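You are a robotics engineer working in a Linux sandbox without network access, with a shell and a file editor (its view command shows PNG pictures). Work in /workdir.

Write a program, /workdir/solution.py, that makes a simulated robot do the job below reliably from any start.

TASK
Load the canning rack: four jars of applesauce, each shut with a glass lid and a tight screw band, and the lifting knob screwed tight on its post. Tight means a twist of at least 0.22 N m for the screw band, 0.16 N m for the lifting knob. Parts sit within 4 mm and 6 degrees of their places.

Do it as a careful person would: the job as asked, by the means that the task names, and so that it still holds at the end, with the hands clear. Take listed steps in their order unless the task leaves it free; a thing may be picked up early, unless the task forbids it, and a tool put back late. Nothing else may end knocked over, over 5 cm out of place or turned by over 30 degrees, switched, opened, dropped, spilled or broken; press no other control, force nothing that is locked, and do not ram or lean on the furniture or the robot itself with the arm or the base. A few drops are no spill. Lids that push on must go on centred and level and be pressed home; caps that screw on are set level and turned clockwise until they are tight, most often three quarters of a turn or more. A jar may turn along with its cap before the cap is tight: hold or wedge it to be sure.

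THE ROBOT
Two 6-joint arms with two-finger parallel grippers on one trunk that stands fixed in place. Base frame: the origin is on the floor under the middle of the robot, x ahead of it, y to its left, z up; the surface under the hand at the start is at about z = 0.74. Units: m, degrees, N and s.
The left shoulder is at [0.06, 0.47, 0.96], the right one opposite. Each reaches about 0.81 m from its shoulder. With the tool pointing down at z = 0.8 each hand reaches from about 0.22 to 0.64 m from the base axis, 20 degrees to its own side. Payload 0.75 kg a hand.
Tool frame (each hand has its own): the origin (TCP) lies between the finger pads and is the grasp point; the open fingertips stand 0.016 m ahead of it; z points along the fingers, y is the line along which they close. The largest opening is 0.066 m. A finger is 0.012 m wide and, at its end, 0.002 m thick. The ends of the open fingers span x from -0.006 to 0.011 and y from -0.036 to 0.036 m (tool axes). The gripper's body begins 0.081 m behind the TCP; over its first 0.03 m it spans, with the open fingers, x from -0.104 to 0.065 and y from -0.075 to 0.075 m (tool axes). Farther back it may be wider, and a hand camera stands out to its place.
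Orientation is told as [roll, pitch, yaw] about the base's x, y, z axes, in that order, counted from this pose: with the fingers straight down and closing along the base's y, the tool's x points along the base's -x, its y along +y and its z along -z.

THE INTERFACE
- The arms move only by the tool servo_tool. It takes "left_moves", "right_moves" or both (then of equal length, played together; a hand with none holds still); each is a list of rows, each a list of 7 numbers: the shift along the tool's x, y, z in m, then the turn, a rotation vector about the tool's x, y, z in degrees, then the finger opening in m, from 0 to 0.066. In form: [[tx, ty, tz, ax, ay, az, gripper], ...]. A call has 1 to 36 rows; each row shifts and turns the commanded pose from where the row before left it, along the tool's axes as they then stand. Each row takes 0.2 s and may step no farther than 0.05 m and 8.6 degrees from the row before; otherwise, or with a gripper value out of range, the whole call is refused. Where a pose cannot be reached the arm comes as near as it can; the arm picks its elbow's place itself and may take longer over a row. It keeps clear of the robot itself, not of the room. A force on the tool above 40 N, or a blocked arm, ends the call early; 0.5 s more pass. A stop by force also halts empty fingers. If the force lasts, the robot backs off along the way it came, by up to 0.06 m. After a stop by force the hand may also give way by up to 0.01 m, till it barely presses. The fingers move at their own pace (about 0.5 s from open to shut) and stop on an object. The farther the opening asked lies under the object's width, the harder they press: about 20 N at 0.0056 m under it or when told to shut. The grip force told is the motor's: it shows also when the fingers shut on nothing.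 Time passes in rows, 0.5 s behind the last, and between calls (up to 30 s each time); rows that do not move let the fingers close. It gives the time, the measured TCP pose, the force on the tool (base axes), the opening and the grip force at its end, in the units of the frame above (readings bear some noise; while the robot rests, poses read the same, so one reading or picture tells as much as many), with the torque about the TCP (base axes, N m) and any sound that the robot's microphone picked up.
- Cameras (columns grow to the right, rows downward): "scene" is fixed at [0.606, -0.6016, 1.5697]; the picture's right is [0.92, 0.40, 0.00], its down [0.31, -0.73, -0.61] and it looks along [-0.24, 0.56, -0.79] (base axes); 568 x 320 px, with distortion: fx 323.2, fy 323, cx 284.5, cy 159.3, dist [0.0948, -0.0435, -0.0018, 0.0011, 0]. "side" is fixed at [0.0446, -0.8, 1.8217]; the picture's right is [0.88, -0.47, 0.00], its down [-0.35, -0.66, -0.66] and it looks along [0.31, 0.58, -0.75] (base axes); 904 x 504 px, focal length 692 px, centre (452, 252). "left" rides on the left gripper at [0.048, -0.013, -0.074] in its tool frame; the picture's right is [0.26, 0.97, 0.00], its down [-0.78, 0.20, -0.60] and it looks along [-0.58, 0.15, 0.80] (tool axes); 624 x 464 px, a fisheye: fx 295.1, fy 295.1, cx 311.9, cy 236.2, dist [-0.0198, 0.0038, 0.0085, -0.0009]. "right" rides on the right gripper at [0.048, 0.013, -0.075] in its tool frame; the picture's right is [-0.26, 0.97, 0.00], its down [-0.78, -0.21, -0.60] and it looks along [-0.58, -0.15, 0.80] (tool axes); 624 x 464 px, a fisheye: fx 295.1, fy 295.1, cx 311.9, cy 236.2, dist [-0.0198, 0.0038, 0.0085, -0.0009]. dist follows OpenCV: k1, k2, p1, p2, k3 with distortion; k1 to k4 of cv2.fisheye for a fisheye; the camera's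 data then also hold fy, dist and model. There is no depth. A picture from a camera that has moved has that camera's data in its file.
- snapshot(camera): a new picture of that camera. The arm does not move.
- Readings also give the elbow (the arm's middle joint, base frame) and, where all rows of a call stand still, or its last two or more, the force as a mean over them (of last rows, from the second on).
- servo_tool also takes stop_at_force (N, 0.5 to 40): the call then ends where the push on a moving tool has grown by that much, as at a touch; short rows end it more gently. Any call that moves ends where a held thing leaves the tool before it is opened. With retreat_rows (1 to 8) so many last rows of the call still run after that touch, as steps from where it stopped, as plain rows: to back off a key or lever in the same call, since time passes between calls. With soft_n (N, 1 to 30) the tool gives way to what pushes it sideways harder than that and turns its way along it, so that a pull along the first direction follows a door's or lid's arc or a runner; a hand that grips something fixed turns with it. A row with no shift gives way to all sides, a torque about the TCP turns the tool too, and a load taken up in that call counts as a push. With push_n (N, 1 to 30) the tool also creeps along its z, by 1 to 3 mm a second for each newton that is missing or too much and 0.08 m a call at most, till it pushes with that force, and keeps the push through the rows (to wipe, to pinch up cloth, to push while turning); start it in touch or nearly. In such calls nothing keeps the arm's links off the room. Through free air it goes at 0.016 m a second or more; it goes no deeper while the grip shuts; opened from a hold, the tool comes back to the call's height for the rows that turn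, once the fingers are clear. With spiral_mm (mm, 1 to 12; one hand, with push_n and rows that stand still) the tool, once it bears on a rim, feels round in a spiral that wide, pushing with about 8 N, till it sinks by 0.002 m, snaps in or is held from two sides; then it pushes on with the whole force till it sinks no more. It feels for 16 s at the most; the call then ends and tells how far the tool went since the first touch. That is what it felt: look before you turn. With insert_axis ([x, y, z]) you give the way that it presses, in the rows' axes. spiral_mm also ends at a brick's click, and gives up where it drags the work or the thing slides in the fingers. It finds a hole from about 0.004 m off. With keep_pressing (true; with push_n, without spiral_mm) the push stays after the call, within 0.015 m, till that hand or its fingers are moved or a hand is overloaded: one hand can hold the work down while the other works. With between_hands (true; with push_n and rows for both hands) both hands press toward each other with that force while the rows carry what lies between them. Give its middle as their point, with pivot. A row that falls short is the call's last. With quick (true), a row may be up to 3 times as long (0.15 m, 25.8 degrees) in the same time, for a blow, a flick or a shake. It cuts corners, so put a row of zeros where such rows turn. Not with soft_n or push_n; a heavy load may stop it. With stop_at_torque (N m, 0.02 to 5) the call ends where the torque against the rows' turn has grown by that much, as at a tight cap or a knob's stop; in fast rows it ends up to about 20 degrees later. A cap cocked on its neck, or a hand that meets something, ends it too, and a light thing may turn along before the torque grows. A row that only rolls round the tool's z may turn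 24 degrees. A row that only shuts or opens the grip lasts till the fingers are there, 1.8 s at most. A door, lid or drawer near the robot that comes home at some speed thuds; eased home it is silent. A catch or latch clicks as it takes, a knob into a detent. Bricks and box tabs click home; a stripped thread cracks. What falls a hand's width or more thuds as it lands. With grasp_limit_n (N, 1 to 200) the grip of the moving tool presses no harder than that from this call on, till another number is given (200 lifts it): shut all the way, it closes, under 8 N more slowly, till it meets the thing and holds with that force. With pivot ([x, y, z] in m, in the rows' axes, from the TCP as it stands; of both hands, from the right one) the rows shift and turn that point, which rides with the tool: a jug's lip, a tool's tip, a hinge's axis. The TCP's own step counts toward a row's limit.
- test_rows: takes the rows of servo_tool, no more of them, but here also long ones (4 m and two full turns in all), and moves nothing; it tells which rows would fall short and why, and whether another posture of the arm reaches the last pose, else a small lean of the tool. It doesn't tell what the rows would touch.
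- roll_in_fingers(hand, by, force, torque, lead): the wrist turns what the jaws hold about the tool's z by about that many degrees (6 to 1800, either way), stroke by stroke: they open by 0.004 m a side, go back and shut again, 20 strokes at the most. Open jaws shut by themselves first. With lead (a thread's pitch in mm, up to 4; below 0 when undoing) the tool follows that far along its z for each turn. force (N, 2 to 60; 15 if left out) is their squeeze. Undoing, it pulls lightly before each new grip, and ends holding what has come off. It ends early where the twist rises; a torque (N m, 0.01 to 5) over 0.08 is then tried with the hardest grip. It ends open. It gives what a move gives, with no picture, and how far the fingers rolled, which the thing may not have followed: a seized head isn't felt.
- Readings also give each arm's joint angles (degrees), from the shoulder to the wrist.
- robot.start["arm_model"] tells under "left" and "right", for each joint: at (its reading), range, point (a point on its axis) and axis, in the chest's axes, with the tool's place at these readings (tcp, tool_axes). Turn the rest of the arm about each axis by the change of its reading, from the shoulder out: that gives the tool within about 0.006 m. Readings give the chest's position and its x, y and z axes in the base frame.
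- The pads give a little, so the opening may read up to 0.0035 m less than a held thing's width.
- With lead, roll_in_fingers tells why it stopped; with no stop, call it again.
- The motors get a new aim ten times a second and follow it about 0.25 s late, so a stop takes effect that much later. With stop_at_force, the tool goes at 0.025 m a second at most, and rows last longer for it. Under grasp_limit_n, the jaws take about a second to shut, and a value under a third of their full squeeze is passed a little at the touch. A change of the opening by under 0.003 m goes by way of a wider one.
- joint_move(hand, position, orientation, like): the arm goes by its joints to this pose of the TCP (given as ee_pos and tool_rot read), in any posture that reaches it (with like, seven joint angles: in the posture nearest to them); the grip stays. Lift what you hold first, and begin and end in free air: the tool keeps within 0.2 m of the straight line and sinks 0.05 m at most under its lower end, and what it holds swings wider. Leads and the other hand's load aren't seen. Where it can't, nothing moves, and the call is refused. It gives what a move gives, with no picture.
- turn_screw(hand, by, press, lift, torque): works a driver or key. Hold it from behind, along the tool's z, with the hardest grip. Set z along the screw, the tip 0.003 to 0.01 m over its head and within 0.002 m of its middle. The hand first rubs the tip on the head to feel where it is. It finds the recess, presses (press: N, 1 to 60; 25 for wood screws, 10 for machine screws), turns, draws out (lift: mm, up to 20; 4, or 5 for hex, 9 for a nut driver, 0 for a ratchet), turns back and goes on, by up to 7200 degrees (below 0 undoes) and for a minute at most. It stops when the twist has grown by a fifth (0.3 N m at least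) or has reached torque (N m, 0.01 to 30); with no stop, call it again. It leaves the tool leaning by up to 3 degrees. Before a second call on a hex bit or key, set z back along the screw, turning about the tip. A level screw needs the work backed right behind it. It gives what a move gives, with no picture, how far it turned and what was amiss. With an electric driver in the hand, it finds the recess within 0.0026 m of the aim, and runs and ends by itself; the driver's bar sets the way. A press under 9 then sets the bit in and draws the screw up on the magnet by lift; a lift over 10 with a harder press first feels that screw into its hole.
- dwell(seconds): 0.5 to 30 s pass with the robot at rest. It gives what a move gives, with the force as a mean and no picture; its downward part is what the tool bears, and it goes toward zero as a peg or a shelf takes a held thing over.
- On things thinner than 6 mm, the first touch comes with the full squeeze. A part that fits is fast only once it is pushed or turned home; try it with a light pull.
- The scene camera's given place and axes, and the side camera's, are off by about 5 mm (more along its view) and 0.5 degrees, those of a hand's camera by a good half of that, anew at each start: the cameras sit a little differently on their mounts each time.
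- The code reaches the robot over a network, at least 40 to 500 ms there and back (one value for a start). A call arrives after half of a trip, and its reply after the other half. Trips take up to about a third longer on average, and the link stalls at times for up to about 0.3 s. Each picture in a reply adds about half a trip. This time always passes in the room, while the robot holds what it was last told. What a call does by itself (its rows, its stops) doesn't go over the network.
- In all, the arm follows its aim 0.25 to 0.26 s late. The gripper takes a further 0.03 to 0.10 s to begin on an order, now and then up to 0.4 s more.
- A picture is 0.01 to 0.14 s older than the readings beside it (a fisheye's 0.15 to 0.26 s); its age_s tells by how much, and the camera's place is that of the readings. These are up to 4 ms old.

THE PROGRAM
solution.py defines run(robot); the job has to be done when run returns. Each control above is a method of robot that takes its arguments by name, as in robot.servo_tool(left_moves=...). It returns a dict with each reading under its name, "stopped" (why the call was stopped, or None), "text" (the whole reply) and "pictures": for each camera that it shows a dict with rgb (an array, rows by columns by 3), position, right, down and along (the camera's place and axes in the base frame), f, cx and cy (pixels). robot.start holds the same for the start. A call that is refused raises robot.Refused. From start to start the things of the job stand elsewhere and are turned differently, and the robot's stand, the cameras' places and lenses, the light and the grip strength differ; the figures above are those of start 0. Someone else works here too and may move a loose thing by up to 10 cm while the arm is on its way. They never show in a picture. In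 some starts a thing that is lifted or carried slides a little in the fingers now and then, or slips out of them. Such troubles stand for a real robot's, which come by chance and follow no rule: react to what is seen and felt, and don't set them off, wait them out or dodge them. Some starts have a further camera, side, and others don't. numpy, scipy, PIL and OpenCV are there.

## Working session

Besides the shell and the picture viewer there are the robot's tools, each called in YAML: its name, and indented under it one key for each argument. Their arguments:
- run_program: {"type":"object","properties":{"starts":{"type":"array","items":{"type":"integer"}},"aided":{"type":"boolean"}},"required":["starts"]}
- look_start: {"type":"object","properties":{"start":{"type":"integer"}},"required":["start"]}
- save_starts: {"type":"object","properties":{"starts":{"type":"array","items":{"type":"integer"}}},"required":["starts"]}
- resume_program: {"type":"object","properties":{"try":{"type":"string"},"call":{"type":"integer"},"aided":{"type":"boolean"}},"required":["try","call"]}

Start 0 reads:
time: 0.0
left_ee_pos: [0.3447, 0.0816, 1.0064]
left_tool_rot: [0.5, 0.5, 0.1]
left_contact_force: [0.3, -0.4, -0.8]
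left_wrist_torque: [0.0, 0.0, -0.01]
left_grip_width: 0.0659
left_finger_force: 0.1
left_joint angles: [53.7, 25.9, 0.0, 63.7, 0.1, 91.1, 53.7]
left_elbow: [0.1678, 0.3192, 1.2033]
right_ee_pos: [0.412, -0.2168, 1.0075]
right_tool_rot: [-0.2, 0.5, 0.2]
right_contact_force: [-0.5, -0.6, 0.3]
right_wrist_torque: [-0.02, 0.02, 0.0]
right_grip_width: 0.0662
right_finger_force: 0.0
right_joint angles: [35.6, 15.3, 0.0, 79.7, 0.1, 85.5, 35.4]
right_elbow: [0.1718, -0.388, 1.2342]
chest position: [0.0, -0.0, 0.9602]
chest axes: [[1.0, 0.0004, 0.0], [-0.0004, 1.0, 0.0], [0.0, 0.0, 1.0]]
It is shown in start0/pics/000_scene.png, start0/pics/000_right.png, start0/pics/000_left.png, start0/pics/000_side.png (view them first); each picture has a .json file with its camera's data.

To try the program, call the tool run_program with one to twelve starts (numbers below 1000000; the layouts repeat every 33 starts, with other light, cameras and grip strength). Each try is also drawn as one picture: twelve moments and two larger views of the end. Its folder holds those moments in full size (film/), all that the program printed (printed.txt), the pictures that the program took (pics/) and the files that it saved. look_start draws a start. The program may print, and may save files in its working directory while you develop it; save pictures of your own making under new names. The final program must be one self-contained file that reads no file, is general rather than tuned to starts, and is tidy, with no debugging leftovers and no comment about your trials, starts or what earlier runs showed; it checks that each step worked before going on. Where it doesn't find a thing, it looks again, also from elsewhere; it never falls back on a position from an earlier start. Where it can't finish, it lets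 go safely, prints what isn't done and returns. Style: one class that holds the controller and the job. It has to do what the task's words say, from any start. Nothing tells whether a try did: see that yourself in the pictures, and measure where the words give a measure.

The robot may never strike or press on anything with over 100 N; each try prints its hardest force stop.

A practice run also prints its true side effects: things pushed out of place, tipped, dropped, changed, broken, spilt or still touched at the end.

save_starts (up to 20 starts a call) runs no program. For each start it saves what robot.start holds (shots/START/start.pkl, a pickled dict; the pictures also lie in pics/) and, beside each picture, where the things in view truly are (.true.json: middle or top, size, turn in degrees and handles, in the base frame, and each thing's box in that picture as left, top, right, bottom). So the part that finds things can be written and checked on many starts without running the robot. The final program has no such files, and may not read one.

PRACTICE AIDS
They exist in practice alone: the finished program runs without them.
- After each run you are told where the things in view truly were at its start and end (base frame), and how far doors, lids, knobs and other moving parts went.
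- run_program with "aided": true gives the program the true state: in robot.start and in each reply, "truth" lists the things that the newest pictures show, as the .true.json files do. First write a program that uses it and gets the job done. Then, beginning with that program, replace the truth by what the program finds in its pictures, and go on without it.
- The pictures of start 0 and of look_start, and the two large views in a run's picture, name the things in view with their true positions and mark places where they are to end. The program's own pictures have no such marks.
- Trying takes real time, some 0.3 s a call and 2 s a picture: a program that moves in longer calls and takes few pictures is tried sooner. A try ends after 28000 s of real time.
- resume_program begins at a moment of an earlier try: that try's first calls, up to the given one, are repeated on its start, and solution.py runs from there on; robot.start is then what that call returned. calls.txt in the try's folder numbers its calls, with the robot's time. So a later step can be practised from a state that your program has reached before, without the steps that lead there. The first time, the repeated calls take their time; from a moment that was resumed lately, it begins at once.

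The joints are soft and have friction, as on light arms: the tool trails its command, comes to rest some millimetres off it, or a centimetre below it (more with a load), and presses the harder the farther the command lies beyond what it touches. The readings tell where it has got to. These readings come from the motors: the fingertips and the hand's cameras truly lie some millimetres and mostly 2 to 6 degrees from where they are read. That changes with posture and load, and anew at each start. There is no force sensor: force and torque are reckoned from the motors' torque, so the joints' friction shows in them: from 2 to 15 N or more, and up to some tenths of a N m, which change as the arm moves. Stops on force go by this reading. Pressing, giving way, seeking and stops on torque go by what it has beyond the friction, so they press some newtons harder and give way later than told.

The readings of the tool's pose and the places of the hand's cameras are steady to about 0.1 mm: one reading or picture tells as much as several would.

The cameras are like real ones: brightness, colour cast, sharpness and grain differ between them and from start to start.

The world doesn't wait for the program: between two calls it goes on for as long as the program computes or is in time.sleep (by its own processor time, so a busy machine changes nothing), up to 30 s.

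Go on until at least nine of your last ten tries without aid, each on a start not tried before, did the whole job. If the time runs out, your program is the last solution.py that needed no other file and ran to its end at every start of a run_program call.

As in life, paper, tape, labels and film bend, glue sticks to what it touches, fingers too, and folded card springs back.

```bash
cd /workdir; ls -laR . | head -50; cat start0/pics/*.json; nproc; free -g; python3 -c "import cv2, scipy, numpy; print(cv2.__version__, scipy.__version__, numpy.__version__)"; python3 --version; pip list 2>/dev/null
```

```text
.:
total 16
drwxr-xr-x  4 agent agent 4096 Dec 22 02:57 .
drwxr-xr-x 22 root  root  4096 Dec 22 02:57 ..
drwxr-xr-x  2 agent agent 4096 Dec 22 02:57 pics
drwxr-xr-x  3 agent agent 4096 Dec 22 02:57 start0

./pics:
total 8
drwxr-xr-x 2 agent agent 4096 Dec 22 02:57 .
drwxr-xr-x 4 agent agent 4096 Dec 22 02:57 ..

./start0:
total 12
drwxr-xr-x 3 agent agent 4096 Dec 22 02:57 .
drwxr-xr-x 4 agent agent 4096 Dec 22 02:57 ..
drwxr-xr-x 2 agent agent 4096 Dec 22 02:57 pics

./start0/pics:
total 1624
drwxr-xr-x 2 agent agent   4096 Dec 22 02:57 .
drwxr-xr-x 3 agent agent   4096 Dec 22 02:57 ..
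-rw-r--r-- 1 agent agent    271 Jan  1  1970 000_left.json
-rw-r--r-- 1 agent agent 384881 Jan  1  1970 000_left.png
-rw-r--r-- 1 agent agent    276 Jan  1  1970 000_right.json
-rw-r--r-- 1 agent agent 363423 Jan  1  1970 000_right.png
-rw-r--r-- 1 agent agent    275 Jan  1  1970 000_scene.json
-rw-r--r-- 1 agent agent 257553 Jan  1  1970 000_scene.png
-rw-r--r-- 1 agent agent    195 Jan  1  1970 000_side.json
-rw-r--r-- 1 agent agent 629789 Jan  1  1970 000_side.png
{"position": [0.297, 0.0675, 1.0811], "right": [-0.2559, 0.9667, 0.011], "down": [0.7804, 0.1998, 0.5925], "along": [0.5705, 0.1602, -0.8055], "f": 295.1, "cx": 311.9, "cy": 236.2, "fy": 295.1, "dist": [-0.0198, 0.0038, 0.0085, -0.0009], "model": "fisheye", "age_s": 0.2}{"position": [0.3644, -0.2037, 1.083], "right": [0.2541, 0.9672, -0.0058], "down": [0.781, -0.2016, 0.5911], "along": [0.5705, -0.1547, -0.8066], "f": 295.1, "cx": 311.9, "cy": 236.2, "fy": 295.1, "dist": [-0.0198, 0.0038, 0.0085, -0.0009], "model": "fisheye", "age_s": 0.199}{"position": [0.606, -0.6016, 1.5697], "right": [0.9174, 0.398, 0.0], "down": [0.3149, -0.7258, -0.6116], "along": [-0.2434, 0.5611, -0.7912], "f": 323.2, "cx": 284.5, "cy": 159.3, "fy": 323.0, "dist": [0.0948, -0.0435, -0.0018, 0.0011, 0], "model": "radial", "age_s": 0.052}{"position": [0.0446, -0.8, 1.8217], "right": [0.8823, -0.4706, 0.0], "down": [-0.354, -0.6637, -0.6589], "along": [0.3101, 0.5814, -0.7522], "f": 692.4, "cx": 452.0, "cy": 252.0, "age_s": 0.034}2
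               total        used        free      shared  buff/cache   available
Mem:               3           0           3           0           0           3
Swap:              0           0           0
4.12.0 1.16.1 2.3.5
Python 3.13.15
```

View /workdir/start0/pics/000_scene.png

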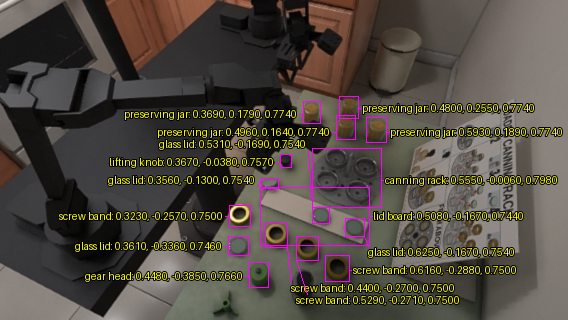

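View /workdir/start0/pics/000_side.png

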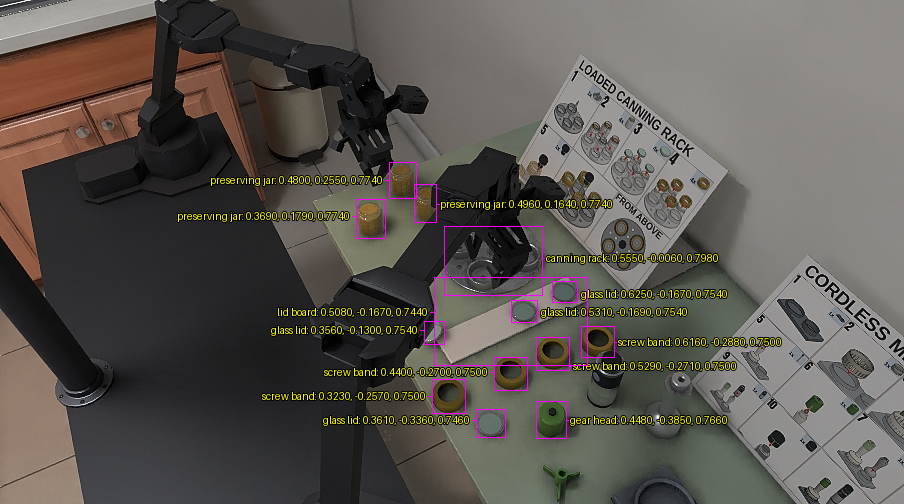

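View /workdir/start0/pics/000_left.png

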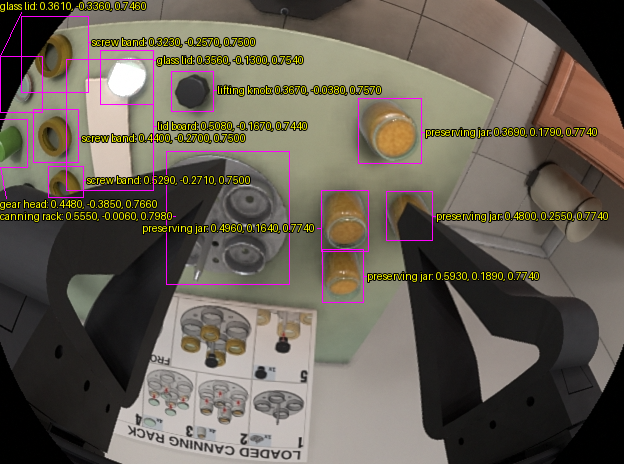

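View /workdir/start0/pics/000_right.png

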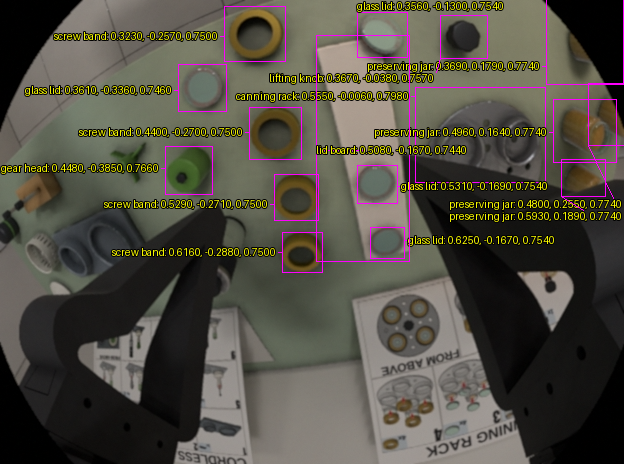

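save_starts:
  starts: [0,1,2,3,4,5,6,7,8,9,10,11,12,13,14,15,16,17,18,19]

```text
shots/0: start.pkl, pics/000_scene.true.json, pics/000_right.true.json, pics/000_left.true.json, pics/000_side.true.json
shots/1: start.pkl, pics/000_scene.true.json, pics/000_right.true.json, pics/000_left.true.json, pics/000_side.true.json
shots/2: start.pkl, pics/000_scene.true.json, pics/000_right.true.json, pics/000_left.true.json, pics/000_side.true.json
shots/3: start.pkl, pics/000_scene.true.json, pics/000_right.true.json, pics/000_left.true.json, pics/000_side.true.json
shots/4: start.pkl, pics/000_scene.true.json, pics/000_right.true.json, pics/000_left.true.json, pics/000_side.true.json
shots/5: start.pkl, pics/000_scene.true.json, pics/000_right.true.json, pics/000_left.true.json, pics/000_side.true.json
shots/6: start.pkl, pics/000_scene.true.json, pics/000_right.true.json, pics/000_left.true.json, pics/000_side.true.json
shots/7: start.pkl, pics/000_scene.true.json, pics/000_right.true.json, pics/000_left.true.json, pics/000_side.true.json
shots/8: start.pkl, pics/000_scene.true.json, pics/000_right.true.json, pics/000_left.true.json, pics/000_side.true.json
shots/9: start.pkl, pics/000_scene.true.json, pics/000_right.true.json, pics/000_left.true.json, pics/000_side.true.json
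shots/10: start.pkl, pics/000_scene.true.json, pics/000_right.true.json, pics/000_left.true.json, pics/000_side.true.json
shots/11: start.pkl, pics/000_scene.true.json, pics/000_right.true.json, pics/000_left.true.json, pics/000_side.true.json
shots/12: start.pkl, pics/000_scene.true.json, pics/000_right.true.json, pics/000_left.true.json, pics/000_side.true.json
shots/13: start.pkl, pics/000_scene.true.json, pics/000_right.true.json, pics/000_left.true.json, pics/000_side.true.json
shots/14: start.pkl, pics/000_scene.true.json, pics/000_right.true.json, pics/000_left.true.json, pics/000_side.true.json
shots/15: start.pkl, pics/000_scene.true.json, pics/000_right.true.json, pics/000_left.true.json, pics/000_side.true.json
shots/16: start.pkl, pics/000_scene.true.json, pics/000_right.true.json, pics/000_left.true.json, pics/000_side.true.json
shots/17: start.pkl, pics/000_scene.true.json, pics/000_right.true.json, pics/000_left.true.json, pics/000_side.true.json
shots/18: start.pkl, pics/000_scene.true.json, pics/000_right.true.json, pics/000_left.true.json, pics/000_side.true.json
shots/19: start.pkl, pics/000_scene.true.json, pics/000_right.true.json, pics/000_left.true.json, pics/000_side.true.json
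```

look_start:
  start: 1

```text
time: 0.0
left_ee_pos: [0.354, 0.0176, 1.0047]
left_tool_rot: [0.7, 0.4, 0.0]
left_contact_force: [0.2, -0.3, -0.5]
left_wrist_torque: [-0.01, -0.01, 0.01]
left_grip_width: 0.0661
left_finger_force: 0.0
left_joint angles: [57.0, 43.8, 0.0, 32.8, -0.1, 104.2, 56.9]
left_elbow: [0.1972, 0.2638, 1.1352]
right_ee_pos: [0.3486, -0.311, 1.1059]
right_tool_rot: [-0.3, 0.5, 0.2]
right_contact_force: [0.3, -0.5, 1.1]
right_wrist_torque: [0.02, -0.02, 0.0]
right_grip_width: 0.0662
right_finger_force: 0.1
right_joint angles: [28.8, -4.8, 0.0, 86.8, 0.0, 98.6, 28.6]
right_elbow: [0.092, -0.4532, 1.2638]
chest position: [0.0001, -0.0, 0.9602]
chest axes: [[1.0, 0.0, 0.0], [0.0, 1.0, 0.0], [0.0, 0.0, 1.0]]
pictures: runs/002_start1/pics/000_scene.png, runs/002_start1/pics/000_right.png, runs/002_start1/pics/000_left.png, runs/002_start1/pics/000_side.png
```

save_starts:
  starts: [20,21,22,23,24,25,26,27,28,29,30,31,32]

```text
shots/20: start.pkl, pics/000_scene.true.json, pics/000_right.true.json, pics/000_left.true.json, pics/000_side.true.json
shots/21: start.pkl, pics/000_scene.true.json, pics/000_right.true.json, pics/000_left.true.json, pics/000_side.true.json
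shots/22: start.pkl, pics/000_scene.true.json, pics/000_right.true.json, pics/000_left.true.json, pics/000_side.true.json
shots/23: start.pkl, pics/000_scene.true.json, pics/000_right.true.json, pics/000_left.true.json, pics/000_side.true.json
shots/24: start.pkl, pics/000_scene.true.json, pics/000_right.true.json, pics/000_left.true.json, pics/000_side.true.json
shots/25: start.pkl, pics/000_scene.true.json, pics/000_right.true.json, pics/000_left.true.json, pics/000_side.true.json
shots/26: start.pkl, pics/000_scene.true.json, pics/000_right.true.json, pics/000_left.true.json, pics/000_side.true.json
shots/27: start.pkl, pics/000_scene.true.json, pics/000_right.true.json, pics/000_left.true.json, pics/000_side.true.json
shots/28: start.pkl, pics/000_scene.true.json, pics/000_right.true.json, pics/000_left.true.json, pics/000_side.true.json
shots/29: start.pkl, pics/000_scene.true.json, pics/000_right.true.json, pics/000_left.true.json, pics/000_side.true.json
shots/30: start.pkl, pics/000_scene.true.json, pics/000_right.true.json, pics/000_left.true.json, pics/000_side.true.json
shots/31: start.pkl, pics/000_scene.true.json, pics/000_right.true.json, pics/000_left.true.json, pics/000_side.true.json
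shots/32: start.pkl, pics/000_scene.true.json, pics/000_right.true.json, pics/000_left.true.json, pics/000_side.true.json
```

```bash
cd /workdir; ls shots/0 shots/0/pics; cat shots/0/pics/000_scene.true.json; echo; python3 -c "
import pickle
d=pickle.load(open('shots/0/start.pkl','rb'))
for k,v in d.items():
    if k=='pictures':
        for c,p in v.items(): print(c,{a:(b.shape if hasattr(b,'shape') and b.ndim>1 else b) for a,b in p.items()})
    else: print(k, v)
"
```

```text
shots/0:
pics
start.pkl

shots/0/pics:
000_left.json
000_left.png
000_left.true.json
000_right.json
000_right.png
000_right.true.json
000_scene.json
000_scene.png
000_scene.true.json
000_side.json
000_side.png
000_side.true.json
{"time_s": 0.0, "things": [{"name": "canning rack", "centre": [0.555, -0.006, 0.798], "size": [0.208, 0.208, 0.117], "yaw": -89.0, "tilt": 0, "foot_top_z": [0.74, 0.857], "box": [312, 148, 381, 207]}, {"name": "preserving jar", "centre": [0.496, 0.164, 0.774], "size": [0.056, 0.056, 0.068], "yaw": 93.0, "tilt": 0, "foot_top_z": [0.74, 0.808], "box": [336, 115, 355, 139]}, {"name": "glass lid", "centre": [0.356, -0.13, 0.754], "size": [0.048, 0.048, 0.013], "yaw": 86.0, "tilt": 27, "foot_top_z": [0.732, 0.775], "box": [261, 178, 278, 188]}, {"name": "preserving jar", "centre": [0.48, 0.255, 0.774], "size": [0.056, 0.056, 0.068], "yaw": -150.0, "tilt": 0, "foot_top_z": [0.74, 0.808], "box": [339, 96, 358, 118]}, {"name": "glass lid", "centre": [0.361, -0.336, 0.746], "size": [0.048, 0.048, 0.013], "yaw": 152.0, "tilt": 0, "foot_top_z": [0.74, 0.753], "box": [228, 236, 248, 255]}, {"name": "preserving jar", "centre": [0.593, 0.189, 0.774], "size": [0.056, 0.056, 0.068], "yaw": -144.0, "tilt": 0, "foot_top_z": [0.74, 0.808], "box": [366, 117, 386, 142]}, {"name": "glass lid",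 "centre": [0.531, -0.169, 0.754], "size": [0.048, 0.048, 0.013], "yaw": -123.0, "tilt": 0, "foot_top_z": [0.748, 0.761], "box": [312, 207, 329, 223]}, {"name": "preserving jar", "centre": [0.369, 0.179, 0.774], "size": [0.056, 0.056, 0.068], "yaw": -113.0, "tilt": 0, "foot_top_z": [0.74, 0.808], "box": [303, 101, 320, 123]}, {"name": "glass lid", "centre": [0.625, -0.167, 0.754], "size": [0.048, 0.048, 0.013], "yaw": 90.0, "tilt": 0, "foot_top_z": [0.748, 0.761], "box": [345, 218, 364, 236]}, {"name": "screw band", "centre": [0.323, -0.257, 0.75], "size": [0.057, 0.057, 0.021], "yaw": -94.0, "tilt": 0, "foot_top_z": [0.74, 0.761], "box": [229, 205, 250, 226]}, {"name": "screw band", "centre": [0.44, -0.27, 0.75], "size": [0.057, 0.057, 0.021], "yaw": 87.0, "tilt": 0, "foot_top_z": [0.74, 0.761], "box": [265, 223, 287, 247]}, {"name": "screw band", "centre": [0.529, -0.271, 0.75], "size": [0.057, 0.057, 0.021], "yaw": -31.0, "tilt": 0, "foot_top_z": [0.74, 0.761], "box": [296, 236, 318, 260]}, {"name": "screw band", "centre": [0.616, -0.288, 0.75], "size": [0.057, 0.057, 0.021], "yaw": -93.0, "tilt": 0, "foot_top_z": [0.74, 0.761], "box": [325, 255, 349, 281]}, {"name": "lifting knob", "centre": [0.367, -0.038, 0.757], "size": [0.036, 0.036, 0.034], "yaw": 3.0, "tilt": 0, "foot_top_z": [0.74, 0.774], "box": [280, 154, 291, 167]}, {"name": "lid board", "centre": [0.508, -0.167, 0.744], "size": [0.07, 0.3, 0.008], "yaw": 90.0, "tilt": 0, "foot_top_z": [0.74, 0.748], "box": [260, 187, 369, 245]}, {"name": "gear head", "centre": [0.448, -0.385, 0.766], "size": [0.044, 0.044, 0.052], "yaw": -90.0, "tilt": 0, "foot_top_z": [0.74, 0.792], "box": [249, 262, 268, 287]}]}
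stopped None
text time: 0.0
left_ee_pos: [0.3447, 0.0816, 1.0064]
left_tool_rot: [0.5, 0.5, 0.1]
left_contact_force: [0.3, -0.4, -0.8]
left_wrist_torque: [0.0, 0.0, -0.01]
left_grip_width: 0.0659
left_finger_force: 0.1
left_joint angles: [53.7, 25.9, 0.0, 63.7, 0.1, 91.1, 53.7]
left_elbow: [0.1678, 0.3192, 1.2033]
right_ee_pos: [0.412, -0.2168, 1.0075]
right_tool_rot: [-0.2, 0.5, 0.2]
right_contact_force: [-0.5, -0.6, 0.3]
right_wrist_torque: [-0.02, 0.02, 0.0]
right_grip_width: 0.0662
right_finger_force: 0.0
right_joint angles: [35.6, 15.3, 0.0, 79.7, 0.1, 85.5, 35.4]
right_elbow: [0.1718, -0.388, 1.2342]
chest position: [0.0, -0.0, 0.9602]
chest axes: [[1.0, 0.0004, 0.0], [-0.0004, 1.0, 0.0], [0.0, 0.0, 1.0]]
time 0.0
left_ee_pos [0.3447, 0.0816, 1.0064]
left_tool_rot [0.5, 0.5, 0.1]
left_contact_force [0.3, -0.4, -0.8]
left_wrist_torque [0.0, 0.0, -0.01]
left_grip_width 0.0659
left_finger_force 0.1
left_joint angles [53.7, 25.9, 0.0, 63.7, 0.1, 91.1, 53.7]
left_elbow [0.1678, 0.3192, 1.2033]
right_ee_pos [0.412, -0.2168, 1.0075]
right_tool_rot [-0.2, 0.5, 0.2]
right_contact_force [-0.5, -0.6, 0.3]
right_wrist_torque [-0.02, 0.02, 0.0]
right_grip_width 0.0662
right_finger_force 0.0
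right_joint angles [35.6, 15.3, 0.0, 79.7, 0.1, 85.5, 35.4]
right_elbow [0.1718, -0.388, 1.2342]
chest position [0.0, -0.0, 0.9602]
chest axes [[1.0, 0.0004, 0.0], [-0.0004, 1.0, 0.0], [0.0, 0.0, 1.0]]
scene {'position': array([ 0.606 , -0.6016,  1.5697]), 'right': array([0.9174, 0.398 , 0.    ]), 'down': array([ 0.3149, -0.7258, -0.6116]), 'along': array([-0.2434,  0.5611, -0.7912]), 'f': 323.2, 'cx': 284.5, 'cy': 159.3, 'fy': 323.0, 'dist': array([ 0.0948, -0.0435, -0.0018,  0.0011,  0.    ]), 'model': 'radial', 'age_s': 0.052, 'rgb': (320, 568, 3)}
right {'position': array([ 0.3644, -0.2037,  1.083 ]), 'right': array([ 0.2541,  0.9672, -0.0058]), 'down': array([ 0.781 , -0.2016,  0.5911]), 'along': array([ 0.5705, -0.1547, -0.8066]), 'f': 295.1, 'cx': 311.9, 'cy': 236.2, 'fy': 295.1, 'dist': array([-0.0198,  0.0038,  0.0085, -0.0009]), 'model': 'fisheye', 'age_s': 0.199, 'rgb': (464, 624, 3)}
left {'position': array([0.297 , 0.0675, 1.0811]), 'right': array([-0.2559,  0.9667,  0.011 ]), 'down': array([0.7804, 0.1998, 0.5925]), 'along': array([ 0.5705,  0.1602, -0.8055]), 'f': 295.1, 'cx': 311.9, 'cy': 236.2, 'fy': 295.1, 'dist': array([-0.0198,  0.0038,  0.0085, -0.0009]), 'model': 'fisheye', 'age_s': 0.2, 'rgb': (464, 624, 3)}
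side {'position': array([ 0.0446, -0.8   ,  1.8217]), 'right': array([ 0.8823, -0.4706,  0.    ]), 'down': array([-0.354 , -0.6637, -0.6589]), 'along': array([ 0.3101,  0.5814, -0.7522]), 'f': 692.4, 'cx': 452.0, 'cy': 252.0, 'age_s': 0.034, 'rgb': (504, 904, 3)}
arm_model {'left': {'at': [53.74, 25.86, 0.0, 63.74, 0.09, 91.13, 53.73], 'range': [[-175.0, 175.0], [-104.0, 70.0], [0.0, 0.0], [2.0, 178.0], [-175.0, 175.0], [-105.0, 126.0], [-175.0, 175.0]], 'point': [[0.06, 0.47, -0.048], [0.06, 0.47, 0.0], [0.06, 0.47, 0.0], [0.1691, 0.3213, 0.244], [0.2874, 0.16, 0.2454], [0.3465, 0.0794, 0.2461], [0.3456, 0.0803, 0.1414]], 'axis': [[0.0, 0.0, -1.0], [0.8064, 0.5914, 0.0], [0.0, 0.0, 0.0], [0.8064, 0.5914, 0.0], [-0.5914, 0.8064, -0.007], [0.8064, 0.5914, -0.0015], [0.0087, -0.0093, 0.9999]], 'slides': [False, False, False, False, False, False, False], 'tcp': [0.3448, 0.0812, 0.0464], 'tool_axes': [[-1.0, -0.0006, 0.0079], [-0.0005, 1.0, 0.0093], [-0.0079, 0.0093, -0.9999]]}, 'right': {'at': [35.64, 15.29, 0.0, 79.73, 0.13, 85.54, 35.44], 'range': [[-175.0, 175.0], [-104.0, 70.0], [0.0, 0.0], [2.0, 178.0], [-175.0, 175.0], [-105.0, 126.0], [-175.0, 175.0]], 'point': [[0.06, -0.47, -0.0481], [0.06, -0.47, 0.0], [0.06, -0.47, 0.0], [0.171, -0.3904, 0.2737], [0.3329, -0.2743, 0.2562], [0.4138, -0.2163, 0.2474], [0.4129, -0.2167, 0.1427]], 'axis': [[0.0, 0.0, 1.0], [-0.5827, 0.8127, 0.0], [0.0, 0.0, 0.0], [-0.5827, 0.8127, 0.0], [0.8096, 0.5805, -0.0875], [-0.5825, 0.8128, 0.0023], [-0.0093, -0.0038, -1.0]], 'slides': [False, False, False, False, False, False, False], 'tcp': [0.4121, -0.2171, 0.0477], 'tool_axes': [[-1.0, -0.0024, 0.0085], [-0.0025, 1.0, -0.0038], [-0.0085, -0.0038, -1.0]]}}
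```

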